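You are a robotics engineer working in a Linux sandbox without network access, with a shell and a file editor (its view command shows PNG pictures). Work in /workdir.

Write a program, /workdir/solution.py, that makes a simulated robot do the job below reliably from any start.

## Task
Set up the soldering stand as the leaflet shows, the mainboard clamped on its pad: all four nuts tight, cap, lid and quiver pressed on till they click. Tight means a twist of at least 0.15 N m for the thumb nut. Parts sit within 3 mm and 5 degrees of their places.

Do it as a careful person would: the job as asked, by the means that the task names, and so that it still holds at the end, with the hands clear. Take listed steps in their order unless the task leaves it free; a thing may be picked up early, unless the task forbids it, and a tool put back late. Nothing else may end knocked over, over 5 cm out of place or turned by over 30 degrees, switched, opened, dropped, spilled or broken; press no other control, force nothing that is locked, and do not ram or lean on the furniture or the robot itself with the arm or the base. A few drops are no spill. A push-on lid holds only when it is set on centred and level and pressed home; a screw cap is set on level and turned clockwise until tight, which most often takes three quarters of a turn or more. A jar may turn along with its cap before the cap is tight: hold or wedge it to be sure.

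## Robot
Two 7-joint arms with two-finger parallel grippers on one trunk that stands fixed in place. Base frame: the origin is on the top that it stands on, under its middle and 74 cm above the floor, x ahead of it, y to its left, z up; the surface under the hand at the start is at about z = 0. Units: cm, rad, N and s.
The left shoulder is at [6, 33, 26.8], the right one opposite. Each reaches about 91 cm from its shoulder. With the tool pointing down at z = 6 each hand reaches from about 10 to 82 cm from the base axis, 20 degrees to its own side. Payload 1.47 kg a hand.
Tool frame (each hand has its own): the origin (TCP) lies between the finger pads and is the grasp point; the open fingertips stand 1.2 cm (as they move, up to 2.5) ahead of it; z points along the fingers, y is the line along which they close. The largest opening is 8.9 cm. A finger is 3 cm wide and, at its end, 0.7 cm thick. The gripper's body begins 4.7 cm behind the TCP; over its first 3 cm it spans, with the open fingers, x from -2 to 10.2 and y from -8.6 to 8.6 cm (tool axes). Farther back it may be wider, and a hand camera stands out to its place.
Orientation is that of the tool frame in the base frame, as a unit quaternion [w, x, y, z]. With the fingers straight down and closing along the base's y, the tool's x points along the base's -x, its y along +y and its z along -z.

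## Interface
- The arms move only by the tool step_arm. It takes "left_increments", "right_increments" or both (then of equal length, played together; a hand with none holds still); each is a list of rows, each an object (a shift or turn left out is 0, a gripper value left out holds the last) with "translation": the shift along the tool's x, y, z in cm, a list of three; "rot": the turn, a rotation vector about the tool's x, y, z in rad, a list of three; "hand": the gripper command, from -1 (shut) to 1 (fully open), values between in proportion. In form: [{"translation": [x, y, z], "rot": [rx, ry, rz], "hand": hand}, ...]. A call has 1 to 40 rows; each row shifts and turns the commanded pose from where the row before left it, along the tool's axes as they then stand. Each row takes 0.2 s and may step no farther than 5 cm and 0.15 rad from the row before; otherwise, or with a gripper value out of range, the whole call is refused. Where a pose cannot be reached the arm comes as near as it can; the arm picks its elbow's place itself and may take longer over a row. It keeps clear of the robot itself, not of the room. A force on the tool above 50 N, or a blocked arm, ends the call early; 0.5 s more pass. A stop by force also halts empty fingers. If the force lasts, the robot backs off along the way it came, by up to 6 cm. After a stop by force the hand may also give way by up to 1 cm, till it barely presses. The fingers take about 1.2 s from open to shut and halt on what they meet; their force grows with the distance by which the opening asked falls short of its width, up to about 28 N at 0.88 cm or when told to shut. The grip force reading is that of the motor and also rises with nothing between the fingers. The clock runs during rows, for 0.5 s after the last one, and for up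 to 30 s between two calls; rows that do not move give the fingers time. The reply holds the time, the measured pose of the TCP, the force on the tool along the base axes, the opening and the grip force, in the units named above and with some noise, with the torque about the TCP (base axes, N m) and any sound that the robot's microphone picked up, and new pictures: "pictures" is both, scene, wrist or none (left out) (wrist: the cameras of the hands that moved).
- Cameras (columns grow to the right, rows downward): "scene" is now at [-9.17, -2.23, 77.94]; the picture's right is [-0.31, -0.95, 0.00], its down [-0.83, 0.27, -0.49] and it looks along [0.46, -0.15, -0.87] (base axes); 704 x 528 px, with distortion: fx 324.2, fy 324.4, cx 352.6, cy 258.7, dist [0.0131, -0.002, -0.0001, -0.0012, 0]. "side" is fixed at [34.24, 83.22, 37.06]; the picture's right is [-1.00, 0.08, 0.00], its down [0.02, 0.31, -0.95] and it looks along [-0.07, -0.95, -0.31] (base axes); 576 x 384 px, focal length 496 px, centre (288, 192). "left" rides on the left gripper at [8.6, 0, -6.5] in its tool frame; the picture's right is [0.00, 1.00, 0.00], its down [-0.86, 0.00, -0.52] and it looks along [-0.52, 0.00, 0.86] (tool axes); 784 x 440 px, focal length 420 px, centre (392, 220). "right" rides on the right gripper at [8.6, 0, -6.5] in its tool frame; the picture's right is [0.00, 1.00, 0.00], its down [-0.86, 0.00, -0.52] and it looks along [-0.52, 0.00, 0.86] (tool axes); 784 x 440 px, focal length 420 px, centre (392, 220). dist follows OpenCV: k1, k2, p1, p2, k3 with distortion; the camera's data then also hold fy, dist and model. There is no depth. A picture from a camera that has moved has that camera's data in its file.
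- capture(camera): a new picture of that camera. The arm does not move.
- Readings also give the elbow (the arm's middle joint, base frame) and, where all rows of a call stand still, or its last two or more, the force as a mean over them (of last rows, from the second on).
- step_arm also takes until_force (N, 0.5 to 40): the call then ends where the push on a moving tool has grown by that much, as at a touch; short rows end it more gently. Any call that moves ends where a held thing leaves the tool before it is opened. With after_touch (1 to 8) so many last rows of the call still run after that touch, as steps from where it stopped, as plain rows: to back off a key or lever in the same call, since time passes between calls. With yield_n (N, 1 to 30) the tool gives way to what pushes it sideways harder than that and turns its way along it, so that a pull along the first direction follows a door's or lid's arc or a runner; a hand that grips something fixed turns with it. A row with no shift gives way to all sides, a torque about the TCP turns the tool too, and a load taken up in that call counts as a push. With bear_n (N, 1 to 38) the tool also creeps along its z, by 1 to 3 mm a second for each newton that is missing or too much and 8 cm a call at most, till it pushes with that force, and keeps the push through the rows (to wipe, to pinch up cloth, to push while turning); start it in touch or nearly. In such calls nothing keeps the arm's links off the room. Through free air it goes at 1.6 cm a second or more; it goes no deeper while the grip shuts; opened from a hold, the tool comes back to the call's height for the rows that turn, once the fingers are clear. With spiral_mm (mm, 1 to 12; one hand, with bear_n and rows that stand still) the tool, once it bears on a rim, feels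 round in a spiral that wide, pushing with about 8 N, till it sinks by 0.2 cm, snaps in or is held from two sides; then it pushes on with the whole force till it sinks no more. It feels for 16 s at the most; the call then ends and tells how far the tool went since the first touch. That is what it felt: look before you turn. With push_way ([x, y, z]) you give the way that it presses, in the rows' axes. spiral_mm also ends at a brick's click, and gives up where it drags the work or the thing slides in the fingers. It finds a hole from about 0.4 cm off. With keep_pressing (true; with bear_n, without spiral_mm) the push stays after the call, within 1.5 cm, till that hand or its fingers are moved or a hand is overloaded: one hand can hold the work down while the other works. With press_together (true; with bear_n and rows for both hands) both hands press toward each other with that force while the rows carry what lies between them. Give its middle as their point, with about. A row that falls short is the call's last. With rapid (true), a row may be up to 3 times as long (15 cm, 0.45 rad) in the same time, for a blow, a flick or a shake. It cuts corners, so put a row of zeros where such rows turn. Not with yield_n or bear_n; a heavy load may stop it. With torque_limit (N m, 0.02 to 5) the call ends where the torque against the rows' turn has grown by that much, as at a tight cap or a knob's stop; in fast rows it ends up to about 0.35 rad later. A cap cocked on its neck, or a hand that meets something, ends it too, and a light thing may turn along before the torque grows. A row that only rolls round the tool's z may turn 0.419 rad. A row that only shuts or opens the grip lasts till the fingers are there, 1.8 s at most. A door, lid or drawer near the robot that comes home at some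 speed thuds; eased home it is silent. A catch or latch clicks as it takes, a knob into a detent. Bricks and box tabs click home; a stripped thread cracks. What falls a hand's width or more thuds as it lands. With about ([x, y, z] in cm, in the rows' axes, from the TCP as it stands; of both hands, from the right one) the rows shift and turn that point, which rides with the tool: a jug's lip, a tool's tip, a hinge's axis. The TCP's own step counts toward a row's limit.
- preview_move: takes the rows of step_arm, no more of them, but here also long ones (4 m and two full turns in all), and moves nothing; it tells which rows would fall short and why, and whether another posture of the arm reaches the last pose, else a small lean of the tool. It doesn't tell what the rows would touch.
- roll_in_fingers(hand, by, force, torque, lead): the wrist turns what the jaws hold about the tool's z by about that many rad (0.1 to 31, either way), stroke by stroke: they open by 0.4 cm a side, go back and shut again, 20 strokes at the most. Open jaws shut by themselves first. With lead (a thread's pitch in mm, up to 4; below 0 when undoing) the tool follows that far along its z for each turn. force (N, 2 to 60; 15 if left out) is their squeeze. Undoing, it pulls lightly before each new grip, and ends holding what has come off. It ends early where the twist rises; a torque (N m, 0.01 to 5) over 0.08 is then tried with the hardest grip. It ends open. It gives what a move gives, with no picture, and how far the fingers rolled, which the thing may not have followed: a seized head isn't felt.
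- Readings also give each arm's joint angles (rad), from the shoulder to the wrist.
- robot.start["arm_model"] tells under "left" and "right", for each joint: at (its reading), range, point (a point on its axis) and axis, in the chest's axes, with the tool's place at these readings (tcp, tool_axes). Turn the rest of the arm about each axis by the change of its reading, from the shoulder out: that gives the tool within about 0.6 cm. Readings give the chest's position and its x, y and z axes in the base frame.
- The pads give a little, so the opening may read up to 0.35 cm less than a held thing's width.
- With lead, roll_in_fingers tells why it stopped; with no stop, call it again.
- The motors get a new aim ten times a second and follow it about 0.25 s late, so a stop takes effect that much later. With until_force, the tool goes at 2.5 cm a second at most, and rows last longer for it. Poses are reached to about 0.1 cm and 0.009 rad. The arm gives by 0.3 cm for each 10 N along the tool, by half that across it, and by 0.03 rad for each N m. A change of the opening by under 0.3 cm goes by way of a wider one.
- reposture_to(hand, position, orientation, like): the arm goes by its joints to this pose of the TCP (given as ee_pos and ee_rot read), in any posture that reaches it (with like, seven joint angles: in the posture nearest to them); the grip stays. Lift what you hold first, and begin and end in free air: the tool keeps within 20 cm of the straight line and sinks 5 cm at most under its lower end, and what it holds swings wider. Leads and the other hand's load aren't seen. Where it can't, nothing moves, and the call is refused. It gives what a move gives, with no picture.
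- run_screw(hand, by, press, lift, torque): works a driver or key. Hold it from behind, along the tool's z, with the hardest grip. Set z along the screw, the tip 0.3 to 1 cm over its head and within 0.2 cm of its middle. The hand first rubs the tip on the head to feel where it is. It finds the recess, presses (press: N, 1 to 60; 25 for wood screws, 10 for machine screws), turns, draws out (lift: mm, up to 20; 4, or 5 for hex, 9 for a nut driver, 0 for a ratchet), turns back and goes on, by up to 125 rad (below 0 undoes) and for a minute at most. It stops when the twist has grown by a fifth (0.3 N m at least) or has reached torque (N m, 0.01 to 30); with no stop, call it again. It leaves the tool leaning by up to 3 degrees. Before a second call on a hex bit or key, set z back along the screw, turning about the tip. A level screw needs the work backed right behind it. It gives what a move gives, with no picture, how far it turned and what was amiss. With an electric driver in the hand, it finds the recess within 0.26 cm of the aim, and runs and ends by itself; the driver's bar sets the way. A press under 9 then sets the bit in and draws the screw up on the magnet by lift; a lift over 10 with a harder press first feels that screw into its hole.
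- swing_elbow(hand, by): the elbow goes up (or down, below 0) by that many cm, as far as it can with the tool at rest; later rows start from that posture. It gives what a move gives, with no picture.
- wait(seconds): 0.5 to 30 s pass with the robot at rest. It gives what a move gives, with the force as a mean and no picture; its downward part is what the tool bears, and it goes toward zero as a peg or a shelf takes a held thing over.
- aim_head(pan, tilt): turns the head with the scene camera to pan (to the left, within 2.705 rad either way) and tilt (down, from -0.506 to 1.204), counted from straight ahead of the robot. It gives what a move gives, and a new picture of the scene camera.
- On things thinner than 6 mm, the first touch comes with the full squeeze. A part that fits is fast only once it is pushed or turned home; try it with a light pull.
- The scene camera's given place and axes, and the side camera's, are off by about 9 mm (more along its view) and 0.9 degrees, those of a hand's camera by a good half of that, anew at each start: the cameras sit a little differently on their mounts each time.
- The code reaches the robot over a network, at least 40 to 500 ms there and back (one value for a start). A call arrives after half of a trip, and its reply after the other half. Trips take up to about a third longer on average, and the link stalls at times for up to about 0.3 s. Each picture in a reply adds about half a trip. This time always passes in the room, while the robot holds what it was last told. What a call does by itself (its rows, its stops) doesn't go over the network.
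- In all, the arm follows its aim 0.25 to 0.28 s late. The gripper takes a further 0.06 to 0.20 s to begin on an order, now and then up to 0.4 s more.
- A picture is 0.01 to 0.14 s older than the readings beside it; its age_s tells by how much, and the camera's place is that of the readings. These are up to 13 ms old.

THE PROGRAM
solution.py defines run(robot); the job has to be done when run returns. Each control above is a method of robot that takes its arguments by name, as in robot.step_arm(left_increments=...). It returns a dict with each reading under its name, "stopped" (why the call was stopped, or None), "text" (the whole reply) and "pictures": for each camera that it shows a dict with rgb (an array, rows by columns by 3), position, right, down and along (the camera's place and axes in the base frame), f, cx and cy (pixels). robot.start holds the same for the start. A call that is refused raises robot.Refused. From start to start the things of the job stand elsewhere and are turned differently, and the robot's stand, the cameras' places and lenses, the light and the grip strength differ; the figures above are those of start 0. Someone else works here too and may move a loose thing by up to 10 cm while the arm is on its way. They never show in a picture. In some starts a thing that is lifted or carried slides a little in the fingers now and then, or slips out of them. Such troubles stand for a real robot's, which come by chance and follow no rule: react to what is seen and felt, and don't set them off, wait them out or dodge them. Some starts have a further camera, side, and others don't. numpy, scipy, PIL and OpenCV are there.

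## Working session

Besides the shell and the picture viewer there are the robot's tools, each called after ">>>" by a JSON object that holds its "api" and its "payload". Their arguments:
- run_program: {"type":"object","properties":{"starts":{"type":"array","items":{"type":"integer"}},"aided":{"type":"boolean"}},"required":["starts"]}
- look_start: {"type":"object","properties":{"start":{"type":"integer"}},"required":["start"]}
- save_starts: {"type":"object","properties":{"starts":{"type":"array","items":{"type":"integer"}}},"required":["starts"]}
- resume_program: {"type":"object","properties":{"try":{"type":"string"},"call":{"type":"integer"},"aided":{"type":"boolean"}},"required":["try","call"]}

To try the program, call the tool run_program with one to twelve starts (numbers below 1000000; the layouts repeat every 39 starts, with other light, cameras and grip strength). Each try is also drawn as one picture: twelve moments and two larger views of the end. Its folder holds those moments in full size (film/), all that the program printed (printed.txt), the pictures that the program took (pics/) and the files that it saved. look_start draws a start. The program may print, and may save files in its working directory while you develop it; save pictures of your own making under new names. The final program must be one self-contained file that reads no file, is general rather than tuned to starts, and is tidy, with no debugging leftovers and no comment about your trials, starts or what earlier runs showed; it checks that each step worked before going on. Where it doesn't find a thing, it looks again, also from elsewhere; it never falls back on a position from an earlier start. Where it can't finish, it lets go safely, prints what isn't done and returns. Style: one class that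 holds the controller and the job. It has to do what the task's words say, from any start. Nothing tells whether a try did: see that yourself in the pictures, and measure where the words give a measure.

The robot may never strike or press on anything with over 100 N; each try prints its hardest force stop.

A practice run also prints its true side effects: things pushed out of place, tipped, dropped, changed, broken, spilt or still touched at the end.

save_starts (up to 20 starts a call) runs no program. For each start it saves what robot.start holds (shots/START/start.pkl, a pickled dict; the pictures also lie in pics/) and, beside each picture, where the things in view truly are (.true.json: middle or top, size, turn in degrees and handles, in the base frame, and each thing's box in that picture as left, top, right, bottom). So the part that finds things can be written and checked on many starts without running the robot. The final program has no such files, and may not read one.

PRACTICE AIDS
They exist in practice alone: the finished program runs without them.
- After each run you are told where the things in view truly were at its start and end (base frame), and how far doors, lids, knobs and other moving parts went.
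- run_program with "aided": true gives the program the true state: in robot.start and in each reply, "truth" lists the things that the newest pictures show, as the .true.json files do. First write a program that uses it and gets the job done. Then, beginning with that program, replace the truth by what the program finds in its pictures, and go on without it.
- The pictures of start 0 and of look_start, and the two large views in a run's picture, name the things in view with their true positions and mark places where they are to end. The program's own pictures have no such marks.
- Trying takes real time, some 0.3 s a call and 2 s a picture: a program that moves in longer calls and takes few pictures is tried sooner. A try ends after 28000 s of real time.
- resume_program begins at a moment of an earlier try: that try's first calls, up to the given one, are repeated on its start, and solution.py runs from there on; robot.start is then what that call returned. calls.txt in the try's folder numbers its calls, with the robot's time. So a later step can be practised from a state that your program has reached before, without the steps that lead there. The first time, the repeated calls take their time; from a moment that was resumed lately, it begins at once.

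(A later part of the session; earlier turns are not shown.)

```bash
cd /workdir
sed -n '/=====/,$p' runs/011_start2/printed.txt | cut -c1-230 | grep -v '^ *$' | head -120
```

```text
250.3 #133 ===== 2 spacer
266.9 #139 locate spacer [48.12 17.07  0.14] 1 0.85
266.9 #139 plan spacer left direct 0.0 [0.   0.   2.82] 0
275.1 #143 follow spacer [-0.044  0.011 -0.   ] 0.0 0.86
282.7 #146 hold spacer [0.06 0.   2.33] change [-0.021  0.002 -0.   ] [-0.    -0.002 -0.   ] 0.59
289.9 #150 hold spacer [0.06 0.01 2.33] change [ 0.003  0.007 -0.   ] [ 0.    -0.001 -0.   ] 0.72
289.9 #150 follow base [ 0.017 -0.071 -0.008] -0.0047 0.68
291.6 #151 over [-0.016 -0.067  3.216]
293.1 #152 over [0.054 0.113 2.776]
294.3 #153 over [-0.086 -0.047  2.646]
300.0 #154    left [-0.026 -0.047  0.056] [-0.6, 0.2, 0.2] nd): the force on the tool changed by as much as was a
300.0 #154    left [-0.026 -0.047  0.056] [-0.6, 0.2, 0.2] nd): the force on the tool changed by as much as was a
303.7 #156 follow spacer [-0.035 -0.004 -0.   ] -0.0 0.64
303.7 #156 ===== 3 spacer
324.4 #164 locate spacer [ 44.13 -13.35   0.09] 1 0.85
324.4 #164 plan spacer right direct 0.59 [0.   0.   3.12] 0
335.3 #168 follow spacer [-0.006 -0.017 -0.   ] -0.0 0.78
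342.9 #171 hold spacer [-0.12 -0.    2.7 ] change [ 0.011 -0.002 -0.   ] [-0.    -0.001 -0.   ] 0.51
351.4 #175 hold spacer [-0.12  0.    2.7 ] change [ 0.     0.002 -0.002] [ 0. -0. -0.] 0.55
351.4 #175 follow base [-0.012  0.051  0.001] 0.0048 0.67
353.2 #176 over [-0.097 -0.032  3.091]
354.4 #177 over [0.043 0.068 2.861]
355.9 #178 over [ 0.013 -0.022  2.611]
357.8 #179    left [ 0.043 -0.022  2.231] [-0.7, -0.7, -0.1] nd): the force on the tool changed by as much as was a
361.3 #180 spiral
361.3 #180    left [ 0.073 -0.012  0.011] [1.1, 0.3, 0.5] nd): it sank and bears again, or is held from two side
364.6 #182 follow spacer [ 0.069 -0.025 -0.   ] -0.0 0.71
364.6 #182 ===== 6 bar
378.7 #188 locate bar [33.45  9.06  1.39] 1 0.57
378.7 #188 plan bar right direct 0.48 [ 0.   -0.    2.62] 0
386.5 #191 follow bar [-0.036  0.01  -0.   ] -0.0059 0.81
393.9 #194 hold bar [-0.15 -0.    2.39] change [-0.007 -0.001 -0.   ] [-0.    -0.    -0.003] 0.81
401.8 #198 hold bar [-0.15 -0.01  2.4 ] change [ 0.001 -0.006  0.006] [-0.    -0.001  0.003] 0.83
401.8 #198 follow base [ 0.014  0.013 -0.018] 0.0008 0.66
403.6 #199 over [ 0.056 -0.022  2.116]
405.1 #200 over [-0.034  0.058  1.836]
406.6 #201 over [-0.004  0.008  1.566]
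410.7 #202    left [ 0.006 -0.052  0.056] [0.3, 0.5, -0.5] and): the force on the tool changed by as much as was 
410.7 #202    left [ 0.006 -0.052  0.056] [0.3, 0.5, -0.5] and): the force on the tool changed by as much as was 
414.0 #204 follow bar [-0.1   -0.067  0.   ] -0.0032 0.85
414.0 #204 ===== 8 nut
429.1 #210 locate nut [44.67 -6.39  0.07] 3 0.86
429.1 #210 plan nut right direct 0.21 [0.   0.   2.81] 0
438.8 #213 follow nut [-0.049  0.012  0.   ] 0.0 0.78
446.4 #216 hold nut [0.03 0.01 2.08] change [ 0.038  0.007 -0.   ] [ 0.   -0.01 -0.  ] 0.84
455.2 #220 hold nut [0.03 0.01 2.07] change [-0.007 -0.003 -0.002] [0.    0.004 0.   ] 0.87
455.2 #220 follow base [-0.005  0.004  0.006] -0.0002 0.68
456.7 #221 over [-0.064 -0.023  1.599]
458.1 #222 over [ 0.096 -0.003  1.419]
459.6 #223 over [-0.024  0.027  0.879]
461.2 #224    left [0.026 0.077 0.649] [-0.6, 0.2, 0.2] nd): the force on the tool changed by as much as was a
467.2 #225 spiral
467.2 #225    left [0.006 0.067 0.579] [0.3, -0.5, 0.0] nd): it sank and bears again, or is held from two side
487.6 #227 rolled 6.3 [-0.027 -0.003  0.418] None {'stopped': None, 't': 487.6, 'fingers rolled': 6.301, 'strokes': 3, 'pictures': {}}
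537.7 #229 rolled 12.6 [ 0.01  -0.014  0.253] None {'stopped': None, 't': 537.7, 'fingers rolled': 12.601, 'strokes': 5, 'pictures': {}}
598.7 #231 rolled 31.0 [ 0.024  0.032 -0.063] None {'stopped': None, 't': 598.7, 'fingers rolled': 15.708, 'strokes': 6, 'pictures': {}}
632.9 #233 rolled 31.0 [ 0.018  0.057 -0.168] the twist at the wrist rose to the torque asked for {'stopped': 'the twist at the wrist rose to the torque asked for', 't': 632.9, 'fingers rolled': 3.211, 'strokes': 4, 'pictures': {}
637.6 #236 follow nut [ 0.008 -0.008  0.   ] 0.0 0.67
637.6 #236 ===== 9 nut
655.2 #243 locate nut [40.32 11.7   0.1 ] 2 0.88
655.2 #243 plan nut left direct 0.03 [0.   0.   2.81] 0
662.2 #246 follow nut [-0.077  0.022 -0.   ] -0.0 0.75
669.8 #249 hold nut [0.02 0.   2.05] change [-0.032  0.004 -0.   ] [0.    0.006 0.   ] 0.86
678.2 #253 hold nut [0.01 0.02 2.06] change [-0.008  0.012  0.007] [0.   0.01 0.  ] 0.79
678.2 #253 follow base [-0.003 -0.045  0.005] -0.006 0.73
679.7 #254 over [-0.055  0.097  1.575]
681.0 #255 over [0.135 0.017 1.305]
682.4 #256 over [-0.095 -0.103  1.055]
684.2 #257    left [ 0.015 -0.033  0.645] [-0.2, 0.6, 0.6] d): the force on the tool changed by as much as was as
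690.9 #258 spiral
690.9 #258    left [-0.015  0.007  0.605] [0.8, 0.0, 0.3] d): it sank and bears again, or is held from two sides
711.3 #260 rolled 6.3 [-0.079 -0.057  0.465] None {'stopped': None, 't': 711.3, 'fingers rolled': 6.301, 'strokes': 3, 'pictures': {}}
761.3 #262 rolled 12.6 [ 0.006 -0.004  0.312] None {'stopped': None, 't': 761.3, 'fingers rolled': 12.601, 'strokes': 5, 'pictures': {}}
822.3 #264 rolled 31.0 [-0.08  -0.004  0.147] None {'stopped': None, 't': 822.3, 'fingers rolled': 15.882, 'strokes': 6, 'pictures': {}}
847.9 #266 rolled 31.0 [-0.038  0.014  0.116] the twist at the wrist rose to the torque asked for {'stopped': 'the twist at the wrist rose to the torque asked for', 't': 847.9, 'fingers rolled': 3.386, 'strokes': 3, 'pictures': {}
852.8 #269 follow nut [ 0.026 -0.029 -0.   ] 0.0 0.85
```

```bash
cd /workdir && sed -n '/^start err\|^start \[/,/=====/p' runs/011_start2/printed.txt | sed -e 's/  */ /g' -e 's/\[ /[/g' -e 's/ \]/]/g' -e 's/0\././g' | cut -c1-100 | head -82
```

```text
start [. . .] err [.03 -.1 .02] [1 2 0] [0 0 0 0 0 0 0]
step [.05 . .] err [.02 -.13 .] [1 2 0] [0 2 0 0 0 -2 0]
step [.1 . .] err [-.02 -.12 -.01] [1 2 0] [0 2 0 0 0 -2 0]
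step [.15 . .] err [.03 -.19 -.03] [1 2 0] [-1 3 0 -4 0 0 -2]
step [.2 . .] err [.01 -.06 -.05] [1 2 0] [-3 2 0 0 0 -2 -2]
step [.25 . .] err [.1 -.01 -.02] [1 2 2] [-5 2 0 -2 0 -2 -5]
step [.3 . .] err [.04 -.02 -.02] [-1 3 0] [-5 2 0 -2 0 -2 -5]
step [.35 . .] err [.1 -.11 .09] [-1 3 0] [-7 3 0 -5 0 1 -7]
step [.3 . .] err [.03 -.03 -.06] [1 2 0] [-5 3 0 0 0 -2 -5]
step [.25 . .] err [.01 .02 -.06] [-1 3 0] [-5 0 0 2 0 -2 -4]
step [.2 . .] err [.07 .01 -.05] [-1 3 0] [-5 0 0 2 0 -2 -4]
step [.15 . .] err [.02 .06 -.05] [-1 3 0] [-5 -2 2 5 -2 -4 -2]
step [.1 . .] err [-.03 .11 -.05] [-1 3 0] [-3 -4 2 9 -2 -6 -2]
step [.05 . .] err [.03 .11 -.04] [-1 3 0] [-3 -4 2 9 -2 -6 -2]
step [. . .] err [-.08 .06 .06] [-1 3 0] [-1 -7 4 9 -2 -4 2]
step [. .05 .] err [-.06 .02 .05] [-1 3 0] [-1 -5 2 9 -2 -4 2]
step [. .1 .] err [-.06 -.04 -.06] [1 2 0] [-3 -4 4 10 -2 -6 2]
step [. .15 .] err [-. -.02 .05] [-1 3 0] [-3 -9 4 12 -2 -4 0]
step [. .2 .] err [-.02 -.05 -.07] [1 2 0] [-3 -5 4 12 -2 -7 0]
step [. .25 .] err [-.06 .03 -.07] [-1 3 0] [-5 -11 4 19 -2 -9 0]
step [. .3 .] err [-. .09 -.09] [-1 3 0] [-7 -12 4 23 -2 -11 -2]
step [. .35 .] err [-. .03 -.08] [-1 3 0] [-7 -12 4 23 -2 -11 -2]
step [. .3 .] err [-. .08 -.08] [-1 3 0] [-7 -12 4 23 -2 -11 -2]
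step [. .25 .] err [-.08 .05 -.07] [-1 3 0] [-5 -11 4 19 -2 -9 0]
step [. .2 .] err [-.07 .1 -.07] [-1 3 0] [-5 -11 4 19 -2 -9 0]
step [. .15 .] err [.04 .08 .02] [-1 3 0] [-7 -11 4 16 -2 -6 -2]
step [. .1 .] err [-.03 .05 .01] [-1 3 0] [-5 -7 4 12 -2 -6 0]
step [. .05 .] err [-.02 .1 .02] [-1 3 0] [-5 -7 4 12 -2 -6 0]
step [. . .] err [-.06 .06 .01] [-1 3 0] [-5 -5 5 10 -4 -4 2]
step [. . .05] err [-.1 -.03 .08] [-1 3 0] [-3 -7 5 7 -4 0 3]
step [. . .1] err [.03 .04 .03] [-1 3 0] [-7 -5 5 7 -4 0 2]
step [. . .15] err [-.04 -.05 .05] [-1 3 0] [-5 -7 7 3 -4 1 3]
step [. . .2] err [-.07 -.03 .01] [-1 3 0] [-5 -7 7 5 -4 1 3]
step [. . .25] err [.05 .03 -.02] [-1 3 0] [-7 -7 5 5 -4 1 0]
step [. . .3] err [-.01 .07 .11] [-1 3 0] [-7 -12 7 7 -4 5 2]
step [. . .35] err [-. .07 .06] [-1 3 0] [-7 -12 7 7 -4 5 2]
step [. . .3] err [.07 .03 .] [-1 3 0] [-8 -9 7 3 -4 5 2]
step [. . .25] err [.06 .03 .05] [-1 3 0] [-8 -9 7 5 -4 3 2]
step [. . .2] err [-.03 .08 -.01] [-1 3 0] [-7 -9 7 9 -4 0 3]
step [. . .15] err [-.03 .08 .05] [-1 3 0] [-7 -9 7 9 -4 0 3]
step [. . .1] err [.06 .03 .11] [-1 3 0] [-8 -7 7 5 -4 1 2]
step [. . .05] err [.04 .04 .03] [-1 3 0] [-8 -5 7 7 -4 -2 2]
step [. . .] err [.04 .04 .08] [-1 3 0] [-8 -5 7 7 -4 -2 2]
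plain [.52 1.23 .5] err [-.01 .09 .07] [-1 3 0] [-28 -42 9 47 0 -6 -19]
 dither [.52 1.23 .5] err [.04 .05 -.] [-1 3 0] [-33 -38 12 43 -4 -6 -18]
 wait [.52 1.23 .5] err [.04 .05 .01] [-1 3 0] [-33 -38 12 43 -4 -6 -18]
 down [.52 1.23 .2] err [.04 .03 -.04] [1 2 0] [-33 -31 14 45 -5 -13 -16]
 down [.52 1.23 -.1] err [.06 -.01 .04] [-1 3 0] [-33 -26 14 45 -7 -18 -16]
 down [.52 1.23 -.4] err [.08 -. -.03] [-1 3 0] [-35 -19 14 47 -7 -27 -14]
plain [-1.95 1.36 .67] err [-.05 .01 -.11] [1 2 0] [-10 -72 35 91 -12 -20 31]
 dither [-1.95 1.36 .67] err [.1 -.1 -.05] [-1 3 0] [-17 -68 40 84 -14 -14 33]
 wait [-1.95 1.36 .67] err [.1 -.1 -.04] [-1 3 0] [-17 -68 40 84 -14 -14 33]
 down [-1.95 1.36 .37] err [. . -.05] [-1 3 0] [-17 -66 42 92 -16 -25 35]
 down [-1.95 1.36 .07] err [.1 -.06 -.01] [-1 3 0] [-19 -58 42 89 -16 -30 35]
 down [-1.95 1.36 -.23] err [-.05 .11 .] [-1 3 0] [-19 -59 44 99 -18 -41 35]
plain [-.81 .87 .55] err [-.04 .03 .01] [1 2 2] [-33 -45 42 52 -16 -7 19]
 dither [-.81 .87 .55] err [.12 -.05 -.08] [1 2 0] [6 -42 -2 47 3 -7 3]
 wait [-.81 .87 .55] err [.12 -.06 -.08] [1 2 0] [6 -42 -2 47 3 -7 3]
 down [-.81 .87 .25] err [.05 .05 -.12] [1 2 0] [6 -38 0 56 2 -18 5]
 down [-.81 .87 -.05] err [-.1 -.03 -.04] [1 2 0] [7 -35 0 57 2 -23 9]
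 down [-.81 .87 -.35] err [-.02 .09 -.23] [1 2 0] [4 -28 2 61 0 -34 7]
plain [.44 .04 .82] err [-.08 .21 -.13] [3 3 2] [-10 -16 2 3 2 15 -9]
 dither [.44 .04 .82] err [.05 .07 -.16] [-1 3 0] [-15 -12 7 -4 -4 15 -7]
 wait [.44 .04 .82] err [.04 .06 -.15] [-1 3 0] [-15 -12 7 -4 -4 15 -7]
 down [.44 .04 .52] err [.06 .03 -.11] [-1 3 0] [-15 -5 7 -4 -4 8 -7]
 down [.44 .04 .22] err [.19 -.04 -.07] [-1 3 0] [-17 2 9 -5 -5 3 -7]
 down [.44 .04 -.08] err [.07 .07 -.29] [1 2 0] [-19 7 9 3 -7 -9 -5]
plain [-1.1 -.24 -.72] err [.07 -.03 -.29] [1 2 2] [2 10 19 19 -14 -30 30]
 dither [-1.1 -.24 -.72] err [.06 -.03 -.06] [1 2 0] [-5 5 25 19 -16 -25 30]
 wait [-1.1 -.24 -.72] err [.06 -.03 -.06] [1 2 0] [-5 5 25 19 -16 -25 30]
 down [-1.1 -.24 -1.02] err [.14 .07 -.22] [1 2 0] [-7 12 26 24 -18 -35 30]
 down [-1.1 -.24 -1.32] err [.11 .06 -.16] [1 2 0] [-7 17 26 24 -18 -41 30]
 down [-1.1 -.24 -1.62] err [.1 -.03 -.17] [1 2 0] [-7 24 26 24 -19 -49 33]
plain [.9 .06 -.44] err [.16 .12 -.17] [1 4 0] [-43 16 26 -4 -14 -13 -11]
 dither [.9 .06 -.44] err [.12 .1 -.26] [1 2 0] [-12 17 -7 -2 2 -14 -19]
 wait [.9 .06 -.44] err [.12 .09 -.25] [1 2 0] [-12 17 -7 -2 2 -14 -19]
 down [.9 .06 -.74] err [.06 .09 -.21] [1 2 0] [-12 21 -7 0 2 -21 -18]
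 down [.9 .06 -1.04] err [.08 .02 -.26] [1 2 0] [-12 30 -5 -2 0 -28 -18]
 down [.9 .06 -1.34] err [.11 .03 -.22] [1 2 0] [-14 35 -5 0 -2 -35 -18]
25.3 #133 ===== 2 spacer
```

```bash
cd /workdir && wc -l src/* && ls runs | tail -30
```

```text
  116 src/00_head.py
  287 src/10_parts.py
  352 src/20_motion.py
  325 src/30_vision.py
  193 src/40_survey.py
  124 src/50_plan.py
  189 src/60_handle.py
   45 src/90_dev.py
 1631 total
002_start1
004_start0
005_start1
006_start1
007_start8
008_start13
008_start15
008_start20
008_start21
008_start25
008_start27
008_start28
008_start29
008_start30
008_start32
008_start7
008_start8
009_start21
010_start1
011_start0
011_start1
011_start2
011_start3
```

```bash
cd /workdir && cat src/00_head.py src/10_parts.py
```

```text
"""Set up the soldering stand as its leaflet shows.

The head camera measures the room; the hand cameras find the parts by colour
and fit solid models to their edges.  Lengths are cm, angles rad, forces N, and
poses are 4 x 4 matrices in the robot's base frame unless said otherwise.
"""
from collections import namedtuple
from itertools import product
from types import SimpleNamespace

import cv2
import numpy as np
from scipy import ndimage
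from scipy.spatial.transform import Rotation

ARMS = ("left", "right")
UP = np.array([0.0, 0.0, 1.0])


def frame(position=(0, 0, 0), turn=(0, 0, 0)):
    """Pose from a position and a rotation vector."""
    pose = np.eye(4)
    pose[:3, :3] = cv2.Rodrigues(np.array(turn, float))[0]
    pose[:3, 3] = position
    return pose


def inverse(pose):
    out = np.eye(4)
    out[:3, :3] = pose[:3, :3].T
    out[:3, 3] = -pose[:3, :3].T @ pose[:3, 3]
    return out


def carry(pose, points):
    return np.asarray(points, float) @ pose[:3, :3].T + pose[:3, 3]


def shifted(pose, shift):
    return frame(shift) @ pose


def turn_of(pose):
    return Rotation.from_matrix(pose[:3, :3]).as_rotvec()


def unit(vector):
    return vector / (np.linalg.norm(vector, axis=-1, keepdims=True) + 1e-12)


def wrap(angle):
    return (angle + np.pi) % (2 * np.pi) - np.pi


def tilt_of(pose):
    return np.arccos(np.clip(pose[2, 2], -1, 1))


def yaw_of(pose):
    return np.arctan2(pose[1, 0] - pose[0, 1], pose[0, 0] + pose[1, 1])


def laid_flat(pose, height):
    return frame((*pose[:2, 3], height), UP * yaw_of(pose))


def spins(count):
    """So many even turns about z."""
    return np.array([frame(turn=2 * np.pi * k / count * UP) for k in range(count)])


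def hand_down(position, yaw, lean=0.0):
    """Tool pose with the fingers down; a positive lean lifts the camera's side."""
    return frame(position, (0, 0, yaw)) @ frame(turn=(0, np.pi + lean, 0))


def fingertip(width):
    """How far the fingertips stand ahead of the TCP at this opening."""
    return np.sqrt(5.5 ** 2 - (width / 2 - 0.8) ** 2) - 2.98


# ---------------------------------------------------------------- the robot

OPEN = 8.88
CAMERA_LEAN = np.arctan2(0.5167, 0.8562)
CAMERA_MOUNT = (frame((8.62, 0, -6.55), (0, -CAMERA_LEAN, 0))
                @ frame(turn=(0, 0, np.pi / 2)))
REST = (0.0, -0.5, 0.0, 1.65, 0.0, 2.0)
SWIVELS = (0.0, 0.5, -0.5, 1.0, -1.0)

# Balls (x, y, z, radius) that cover the links.  Those of the arm are given by
# link for the upright arm, from the shoulder; those of the hand in tool axes.
LINK_BALLS = {
    2: [(0, 0, 12, 7.5), (0, 0, 21, 7.0)],
    3: [(5.25, 0, 29.3, 9.5)],
    4: [(-1, 0, 37, 7.5), (-2.5, 0, 46, 5.5), (-2.5, 0, 55, 6.0)],
    5: [(-2.5, 0, 63.6, 7.5)],
    6: [(-10.1, 0, 64, 5.5), (-10.1, 0, 71, 4.5)],
}
HAND_BALLS = np.array([
    (0, 0, -13, 4.3), (0, 0, -8.5, 3.8), (0, 6.3, -6, 2.4), (0, -6.3, -6, 2.4),
    (0, 3.5, -7.5, 2.5), (0, -3.5, -7.5, 2.5), (8.6, 0, -7, 2.5), (5.5, 0, -10, 2.5),
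    (0, 4.5, -2.5, 1.8), (0, -4.5, -2.5, 1.8)], float)
# Upright capsules (from, to, radius): the two arm bases and the head's column.
COLUMNS = [((6, 33, 0), (6, 33, 20), 5.3), ((6, 33, 24), (6, 33, 27), 7.5),
           ((6, -33, 0), (6, -33, 20), 5.3), ((6, -33, 24), (6, -33, 27), 7.5),
           ((0, 0, 0), (0, 0, 8), 7.0), ((0, 0, 10), (-14, 0, 75), 3.5)]
# An easel leans back by this much for each cm of its height.
EASEL_SLOPE, EASEL_HEIGHT = 0.46, 32.0

BENCH_WIDTH = 116.0
HOVER = 4.5
LIKELY, SURE = 0.4, 0.56
# A model is compared with a picture on so many cells each way, and slid across it by so many.
CELLS, SLIDE = 20, 9
FLOOR = np.stack(np.meshgrid(np.arange(-8, 100, 0.5), np.arange(-110, 110, 0.5), [0.0], indexing="ij"), -1)[:, :, 0]

# ------------------------------------------------------------- solid models

SOLID = np.dtype([("pose", float, (4, 4)), ("height", float), ("round", bool), ("half", float, 2),
                  ("hole", float, 2), ("paint", "U6"), ("skip", "U5"), ("shade", float, 2)])
NOTHING = np.zeros(0, SOLID)


def solid(x, y, bottom, top, half, hole=0.0, paint="", skip="", shade=0, pose=np.eye(4)):
    """An upright tube (half is a radius) or box (half is a pair), maybe with a hole through it.

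    skip names the edges that do not show: T, B and S for top, bottom and sides,
    t and b for those of the hole.  shade is 1 where the solid is lighter than what
    is around it and -1 where it is darker; a second figure tells the same of its hole.
    """
    return np.array([(pose @ frame((x, y, bottom)), top - bottom, np.ndim(half) == 0,
                      half, hole, paint, skip, shade)], SOLID)


def placed(solids, pose):
    out = solids.copy()
    out["pose"] = pose @ solids["pose"]
    return out


def joined(groups):
    return np.concatenate([NOTHING, *groups])


def ray_hits(solids, eye, rays, shrink=0.0):
    """How far along each ray each solid is met (solids by rays); inf for a miss."""
    turns = solids["pose"][:, :3, :3]
    start = (eye - solids["pose"][:, None, :3, 3]) @ turns
    (x, y, z), (u, v, w) = np.moveaxis(start, -1, 0), np.moveaxis(rays @ turns + 1e-9, -1, 0)
    flat = u * u + v * v
    nearest = -(x * u + y * v) / flat

    def span(half):
        a, b = half[:, :1], half[:, 1:]
        square = nearest ** 2 - (x * x + y * y - a * a) / flat
        chord = np.sign(square) * np.sqrt(np.abs(square))
        across, along = np.abs(a / u), np.abs(b / v)
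        return (np.where(solids["round"][:, None], nearest - chord, np.maximum(-x / u - across, -y / v - along)),
                np.where(solids["round"][:, None], nearest + chord, np.minimum(across - x / u, along - y / v)))

    low, high = (shrink - z) / w, (solids["height"][:, None] - shrink - z) / w
    enter, leave = span(solids["half"] - shrink)
    enter, leave = np.maximum(enter, np.minimum(low, high)), np.minimum(leave, np.maximum(low, high))
    opens, closes = span(solids["hole"] + shrink)
    enter = np.where((solids["hole"][:, :1] > 0) & (opens <= enter) & (enter < closes), closes, enter)
    return np.where((enter < leave) & (leave > 0), enter, np.inf)


def distance_to(solids, points):
    """Signed distance of each point from the nearest of the solids."""
    local = (points.reshape(-1, 3) - solids["pose"][:, None, :3, 3]) @ solids["pose"][:, :3, :3]
    x, y, z = np.abs(np.moveaxis(local, -1, 0) - np.outer(UP, solids["height"] / 2)[..., None])

    def corner(a, b):
        return np.hypot(np.maximum(a, 0), np.maximum(b, 0)) + np.minimum(np.maximum(a, b), 0)

    side = np.where(solids["round"][:, None], np.hypot(x, y) - solids["half"][:, :1],
                    corner(x - solids["half"][:, :1], y - solids["half"][:, 1:]))
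    return corner(side, z - solids["height"][:, None] / 2).min(0, initial=99.0).reshape(points.shape[:-1])


def rims(solids, spacing, every=False):
    """Points on the edges of solids, each with its edge's way and its way to the darker side."""
    found = [np.zeros((0, 3, 3))]
    for one in solids:
        for half, names, darker in zip((one["half"], one["hole"]), ("TB", "tb"), one["shade"] * [1, -1]):
            if half[0] == 0:
                continue
            if one["round"]:
                count = int(np.clip(2 * np.pi * half[0] / spacing, 12, 48))
                angles = 2 * np.pi * np.arange(count) / count
                out = np.c_[np.cos(angles), np.sin(angles), 0 * angles]
                ring = out * half[0]
            else:
                reach = 1.0 if every else 0.85
                sides = [(way, share) for way in ((1, 0), (0, 1), (-1, 0), (0, -1)) for share in
                         np.linspace(-reach, reach, int(np.clip(2 * half[abs(way[0])] / spacing, 4, 30)))]
                out = np.array([(a, b, 0) for (a, b), _ in sides], float)
                ring = np.array([(a - b * s, b + a * s, 0) for (a, b), s in sides]) * [*half, 0]
            for name, level in zip(names, (one["height"], 0)):
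                if every or name not in one["skip"]:
                    rows = np.stack([ring + level * UP, np.cross(UP, out), out * darker], 1)
                    found.append(carry_edges(one["pose"], rows))
    return np.concatenate(found)


def flanks(solids, eye, spacing):
    """As rims, for the upright edges and the outlines of tubes as seen from the eye."""
    found = [np.zeros((0, 3, 3))]
    for one in solids:
        if "S" in one["skip"] or one["height"] < 0.8:
            continue
        x, y, _ = carry(inverse(one["pose"]), eye)
        if one["round"]:
            angles = np.arctan2(y, x) + np.arccos(min(1.0, one["half"][0] / np.hypot(x, y))) * np.array([-1, 1])
            feet = np.c_[np.cos(angles), np.sin(angles), 0 * angles] * one["half"][0]
        else:
            feet = np.array([(1, 1, 0), (-1, 1, 0), (-1, -1, 0), (1, -1, 0)]) * [*one["half"], 0]
        levels = one["height"] * np.linspace(0.12, 0.88, int(np.clip(one["height"] / spacing, 3, 30)))
        rows = np.zeros((len(levels), len(feet), 3, 3))
        rows[:, :, 0] = feet + levels[:, None, None] * UP
        rows[:, :, 1], rows[:, :, 2] = UP, unit(feet) * one["shade"][0] * one["round"]
        found.append(carry_edges(one["pose"], rows.reshape(-1, 3, 3)))
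    return np.concatenate(found)


def outline_of(corners, level, spacing):
    """As rims, for a dark flat shape whose corners are given clockwise."""
    corners = np.c_[corners, np.full(len(corners), level)]
    found = []
    for start, end in zip(corners, np.roll(corners, -1, axis=0)):
        count, way = int(np.linalg.norm(end - start) / spacing) + 1, unit(end - start)
        found += [(start + (k + 0.5) / count * (end - start), way, np.cross(way, UP)) for k in range(count)]
    return np.array(found)


def carry_edges(pose, edges):
    out = edges @ pose[:3, :3].T
    out[:, 0] += pose[:3, 3]
    return out


def fingers(width, margin=0.0):
    """The fingers at an opening, in tool axes."""
    tip = fingertip(width)
    return joined(solid(0, side * (width + thick) / 2, -5.0, end + margin, (1.5 + margin, thick / 2 + margin))
                  for side in (-1, 1) for thick, end in ((0.7, tip), (1.3, tip - 2.2)))


def hand_points(width):
    """Points on the fingers' ends and on the underside of the gripper's body, in tool axes."""
    tip = fingertip(width)
    ends = [(x, side * (width / 2 + out), tip - back) for x in np.linspace(-1.5, 1.5, 7) for side in (-1, 1)
            for back, thick in ((0, 0.7), (1.1, 0.7), (2.2, 1.25), (4.0, 1.4)) for out in (0, thick)]
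    body = [(x, y, -4.7) for x in (-2, 0, 2) for y in np.linspace(-1, 1, 9) * (4.5 + width / 2.2)]
    body += [(x, y, -4.7) for x in (4, 6, 8, 10.2) for y in (-2.5, 0, 2.5)]
    body += [(x, y, z) for x in (-4.3, 4.3) for y in (-2, 0, 2) for z in (-11, -14)]
    return np.array(ends + body, float)


# ---------------------------------------------------------------- the things

# A colour is told by its logarithms, counted from the mat's: red and blue against
# green, cool (blue against red), light, and glint (light against its surroundings).
SOFTNESS = dict(red=0.06, blue=0.06, cool=0.04, light=0.2, glint=0.2)
PAINTS = {
    "mat": [dict(red=(-0.1, 0.09), blue=(-0.12, 0.1), light=(-0.8, 0.5))],
    "white": [dict(red=(0.11, 0.36), blue=(-0.05, 0.24), light=(0.25, 9))],
    "slate": [dict(red=(0.07, 0.3), blue=(0.08, 0.35), cool=(-0.05, 0.2), light=(-0.8, 0.5))],
    "grey": [dict(red=(0.09, 0.26), cool=(-0.1, 0.1), light=(-0.25, 0.5))],
    "black": [dict(red=(-0.1, 0.45), blue=(-0.22, 0.3), light=(-9, -0.7)),
              dict(red=(0.1, 0.3), blue=(0.06, 0.25), light=(-9, -0.25))],
    "board": [dict(red=(-2, 0.6), blue=(0.08, 2), cool=(-0.09, 2), light=(-9, 0.4)), dict(light=(-9, -0.4))],
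    "red": [dict(red=(0.7, 9), blue=(-0.5, 0.3))],
    "orange": [dict(red=(0.38, 9), blue=(-9, -0.08))],
    "gold": [dict(red=(0.25, 0.7), blue=(-9, -0.22)), dict(red=(0.11, 0.4), blue=(-9, 0.16), light=(0.45, 9), glint=(0.55, 9))],
    "yellow": [dict(red=(0.12, 0.43), blue=(-9, -0.55), light=(-0.4, 9))],
    "blue": [dict(red=(-9, 0.12), blue=(0.35, 9))],
    "green": [dict(red=(-9, -0.22), blue=(-9, -0.1))],
}
BASE_TOP, TRAY_TOP = 1.0, 0.5
STUDS = [(-1.5 + x, y) for x in (-2.8, 2.8) for y in (-4.0, 4.0)]
STUD_TOP = 3.25
SPINDLE, TIN_WELL, POT_WELL = (-11.035, 3.248), (-11.0, -3.8), (6.8, 3.4)
WIPER_WELL, QUIVER_WELL = (7.0, -4.0), (12.2, 3.0)
QUIVER_TUBE = frame((0, 0.585, 1.65), (np.radians(25), 0, 0))


Grip = namedtuple("Grip", "width height reaches spin leans offsets",
                  defaults=(0.0, (0, 10, -10, 20, -20, 30), (0.0, 0.7, -0.7)))
Grip.__doc__ = """How a part is held: across a width, at a height on its axis, the fingertips reaching so far
past that point; the fingers' turn about the axis, leans (degrees) and sideways offsets to choose from."""


def kind(name, solids, area, fold=0, count=1, tips=(0,), lies=0.25, grips=(), reversible=False, rack=(), drawn=()):
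    """A kind of thing, made of solids in its own frame; the first bears the paint it is found by.

    area is that of this paint from above, fold how often the thing looks the same in a
    turn about its z (0 if round), tips are the ways it may have tipped over (degrees
    about x, or about x and y), and lies is the height of the tray or rack it lies on.
    """
    solids = joined(solids)
    hull = rims(solids, 0.4, every=True)[:, 0]
    middle = carry(solids["pose"][0], UP * solids["height"][0] / 2)
    size = np.linalg.norm(hull - middle, axis=1).max()
    spacing = np.clip(size / 12, 0.12, 0.55)
    rests = []
    for tip in tips:
        tipped = frame(turn=np.radians(np.r_[tip, 0, 0][:3]))
        step = 10 if fold or size > 5 else 360 if abs(tipped[2, 2]) > 0.99 else 24
        for yaw in np.radians(np.arange(0, 360 / max(fold, 1), step)):
            rest = frame(turn=yaw * UP) @ tipped
            rests.append(shifted(rest, -UP * carry(rest, hull)[:, 2].min()))
    same = spins(fold or 24)
    if reversible:
        same = np.concatenate([same, same @ frame(UP * hull[:, 2].max(), (np.pi, 0, 0))])
    return SimpleNamespace(name=name, solids=solids, area=area, fold=fold, count=count, lies=lies, grips=grips,
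                           reversible=reversible, rack=joined(rack), hull=hull, middle=middle, size=size,
                           spacing=spacing, rests=rests, same=same, rims=np.concatenate([rims(solids, spacing), *drawn]),
                           paints=[paint for paint in dict.fromkeys(solids["paint"]) if paint])


def wall(place, height, half, thick):
    return solid(*place, BASE_TOP, BASE_TOP + height, half, np.subtract(half, thick), "slate", "BbS", 1)


BASE = kind("base", [
    solid(0, 0, 0, BASE_TOP, (14.5, 7), paint="slate", skip="S"),
    wall((-1.5, 0), 0.25, (4.45, 3.15), 0.15), wall(TIN_WELL, 0.5, 2.3, 0.23), wall(POT_WELL, 0.5, 2.8, 0.345),
    wall(WIPER_WELL, 0.48, (2.46, 1.865), 0.165), wall(QUIVER_WELL, 0.57, (1.7, 1.7), 0.235),
    solid(*SPINDLE, BASE_TOP, 4.0, 0.83, skip="B", shade=1), solid(*SPINDLE, 4.0, 4.7, 0.43, skip="B", shade=1),
    *[solid(*stud, BASE_TOP, STUD_TOP, 0.3, skip="BT", shade=1) for stud in STUDS]], area=410, fold=1, lies=0.0)
TRAYS = [kind("tray", [solid(0, 0, 0, TRAY_TOP, (14, half), paint="white", skip="BS", shade=1)],
              area=500, fold=2, count=2, lies=0.0) for half in (9.5, 10.0)]
PAD = kind("pad", [
    solid(0, 0, 0, 0.73, (4.19, 2.9), paint="red", skip="S"),
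    *[solid(x, 0, 0.73, 0.98, (0.255, 1.96), paint="red", skip="TBS") for x in (-3.52, 3.52)],
    *[solid(x, y, 0.73, 0.98, (0.85, 0.19), paint="red", skip="TBS") for x in (-2.31, 2.31) for y in (-2.6, 2.6)]],
    area=50, fold=2, grips=[Grip(5.8, 0.6, (0.3, 0.15))])
BOARD_EDGE = [(-3.06, 2.07), (2.8, 1.97), (2.79, 2.23), (3.14, 2.23), (2.89, -1.64), (2.46, -1.8), (2.4, -2.13),
              (-1.0, -2.09), (-1.11, -1.37), (-1.68, -1.37), (-1.72, -1.85), (-2.64, -1.83), (-2.72, -1.42),
              (-3.12, -1.37), (-3.1, -0.92), (-2.96, -0.85)]
BOARD = kind("mainboard", [
    solid(0, 0, -0.22, -0.12, (2.95, 2.0), paint="board", skip="TBS"),
    solid(-0.136, -0.66, -0.12, -0.118, (0.376, 0.376), skip="BS", shade=1),
    solid(-0.6, 0.71, -0.12, 0.03, (0.556, 0.565), skip="BS"), solid(-1.92, 0.58, -0.12, 0.035, (0.655, 0.765), skip="BS"),
    solid(1.1, -1.74, -0.12, 0.21, (0.35, 0.575), skip="BS"), solid(0.79, 1.73, -0.12, 0.175, (0.6, 0.235), skip="BS")],
    area=24, fold=1, lies=1.3, grips=[Grip(4.3, -0.1, (0.35, 0.2), spin) for spin in (0, np.pi)],
    rack=[solid(0, 0, -1.0, -0.22, (2.0, 1.2))], drawn=[outline_of(BOARD_EDGE, -0.12, 0.25)])
BAR = kind("bar", [
    solid(0, 0, 0, 0.5, (0.68, 5.0), paint="grey", skip="S"),
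    *[solid(0, y, 0.48, 0.5, 0.38, skip="BS", shade=-1) for y in (-4, 4)]],
    area=14, fold=2, count=2, lies=1.3, reversible=True, grips=[Grip(1.36, 0.25, (0.45, 0.15), np.pi / 2)],
    rack=[solid(0, y, -0.8, 0, (3.5, 0.4)) for y in (-2.1, 2.1)])
SPACER = kind("spacer", [solid(0, 0, 0, 1.045, 0.695, 0.355, "black", "b", (0, 1))],
              area=1.8, count=4, tips=(0, 90), reversible=True, grips=[Grip(1.4, 0.6, (0.3, 0.0), offsets=(0.0, 0.9, -0.9))])
NUT = kind("nut", [
    solid(0, 0, 0.4, 1.3, 1.08, 0.31, "gold", "b", (0, 1)), solid(0, 0, 0, 0.4, 0.65, 0.31, "gold", "Tt")],
    area=3.8, count=4, tips=(0, 40, 90, 180), grips=[Grip(2.16, 0.85, (0.55, 0.25), 0.0, (0,), (0.0,))])
TIN = kind("tin", [solid(0, 0, 0, 1.7, 1.9, paint="orange"), solid(0, 0, 1.69, 1.71, 1.55, 0, "white", "BS", 1)],
           area=12, tips=(0, 90), grips=[Grip(3.8, 1.2, (0.55, 0.3))])
REEL = kind("reel", [
    solid(0, 0, 2.55, 2.7, 2.62, 0.96, "blue", "bB"), solid(0, 0, 0, 0.15, 2.62, 0.96, "blue", "tbT"),
    solid(0, 0, 0.15, 2.55, 2.27, 0.96, skip="TBtb")],
    area=22, tips=(0, 90), reversible=True, grips=[Grip(5.24, 1.6, (1.3, 0.8, 0.2))])
CAP = kind("cap", [solid(0, 0, 0, 1.2, 1.28, paint="black")], area=5.8, tips=(0, 90), grips=[Grip(2.56, 0.7, (0.5, 0.1))])
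WIPER = kind("wiper", [solid(0, 0, 0, 1.4, (2.2, 1.6), paint="yellow")], area=15.5, fold=2,
             grips=[Grip(3.2, 1.0, (0.45, 0.3)), Grip(4.4, 1.0, (0.45, 0.3), np.pi / 2)])
POT = kind("pot", [
    solid(0, 0, 1.9, 2.2, 1.9, paint="gold", skip="TBS"), solid(0, 0, 0, 2.1, 2.4, 1.93, skip="tb"),
    solid(0, 0, 2.1, 2.8, 2.16, 1.93, skip="Bb")], area=10, grips=[Grip(4.8, 1.5, (0.8, 0.4))])
LID = kind("lid", [solid(0, 0, 0.9, 1.1, 2.49, 1.35, "black", "BSb"), solid(0, 0, 0, 1.1, 2.49, 2.2, "black", "Ttb")],
           area=19, tips=(0, 180), grips=[Grip(4.98, 0.7, (0.5, 0.1))])
QUIVER = kind("quiver", [
    solid(0, 0, 0, 1.62, (1.37, 1.37), paint="black"), solid(0, 0, -0.4, 5.57, 0.95, 0.55, skip="Bb", pose=QUIVER_TUBE)],
    area=4, fold=1, tips=(0, 79, -90, (0, 90), (0, -90)),
    grips=[Grip(2.74, 1.2, (0.5, 0.3), spin) for spin in (np.pi / 2, -np.pi / 2)])
IRON = kind("iron", [solid(0, 0, 5.05, 17.3, 0.76, paint="green"), solid(0, 0, 0.2, 5.05, 0.18, skip="TB")],
            area=18, tips=(90,), lies=1.35, grips=[Grip(1.5, 11.3, (1.0, 0.6), 0.0, (-35, -45, 35, 45, -60, 60, 75, 90, 105), (0.0,))],
            rack=[solid(0, 0, z - 0.5, z + 0.5, 1.4) for z in (8.0, 14.7)])
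# The order in which they are looked for: what is found hides its own pixels from the later ones.
KINDS = [BASE, TRAYS[0], PAD, REEL, WIPER, IRON, TIN, POT, BOARD, BAR, LID, CAP, NUT, SPACER, QUIVER]

Seat = namedtuple("Seat", "kind pose entry drop fix", defaults=(0.0, None))
Seat.__doc__ = """A part's place on the base: how far above it the part begins to go in, from how far
above it may be let go, and what fastens it."""
QUIVER_SEAT = frame((*QUIVER_WELL, BASE_TOP))
SEATS = [
    Seat(PAD, frame((-1.5, 0, BASE_TOP)), 0.25, 0.05),
    Seat(BOARD, frame((-1.5, 0, 1.97)), 0.25, 0.25),
    *[Seat(SPACER, frame((*stud, BASE_TOP)), STUD_TOP - BASE_TOP, 0.1) for stud in STUDS],
    *[Seat(BAR, frame((x, 0, 2.05)), STUD_TOP - 2.05, 0.4) for x, _ in STUDS[::2]],
    *[Seat(NUT, frame((*stud, 2.55)), STUD_TOP - 2.55, fix="screw") for stud in STUDS],
    Seat(TIN, frame((*TIN_WELL, BASE_TOP)), 0.48),
    Seat(REEL, frame((*SPINDLE, BASE_TOP)), 3.7),
    Seat(CAP, frame((*SPINDLE, 4.0)), 0.7, fix="click"),
    Seat(WIPER, frame((*WIPER_WELL, BASE_TOP)), 0.46),
    Seat(POT, frame((*POT_WELL, BASE_TOP)), 0.5),
    Seat(LID, frame((*POT_WELL, 3.1)), 0.7, fix="click"),
    Seat(QUIVER, QUIVER_SEAT, 0.6, fix="click"),
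    Seat(IRON, QUIVER_SEAT @ QUIVER_TUBE @ frame((0, 0, 0.52)), 5.05),
]
```

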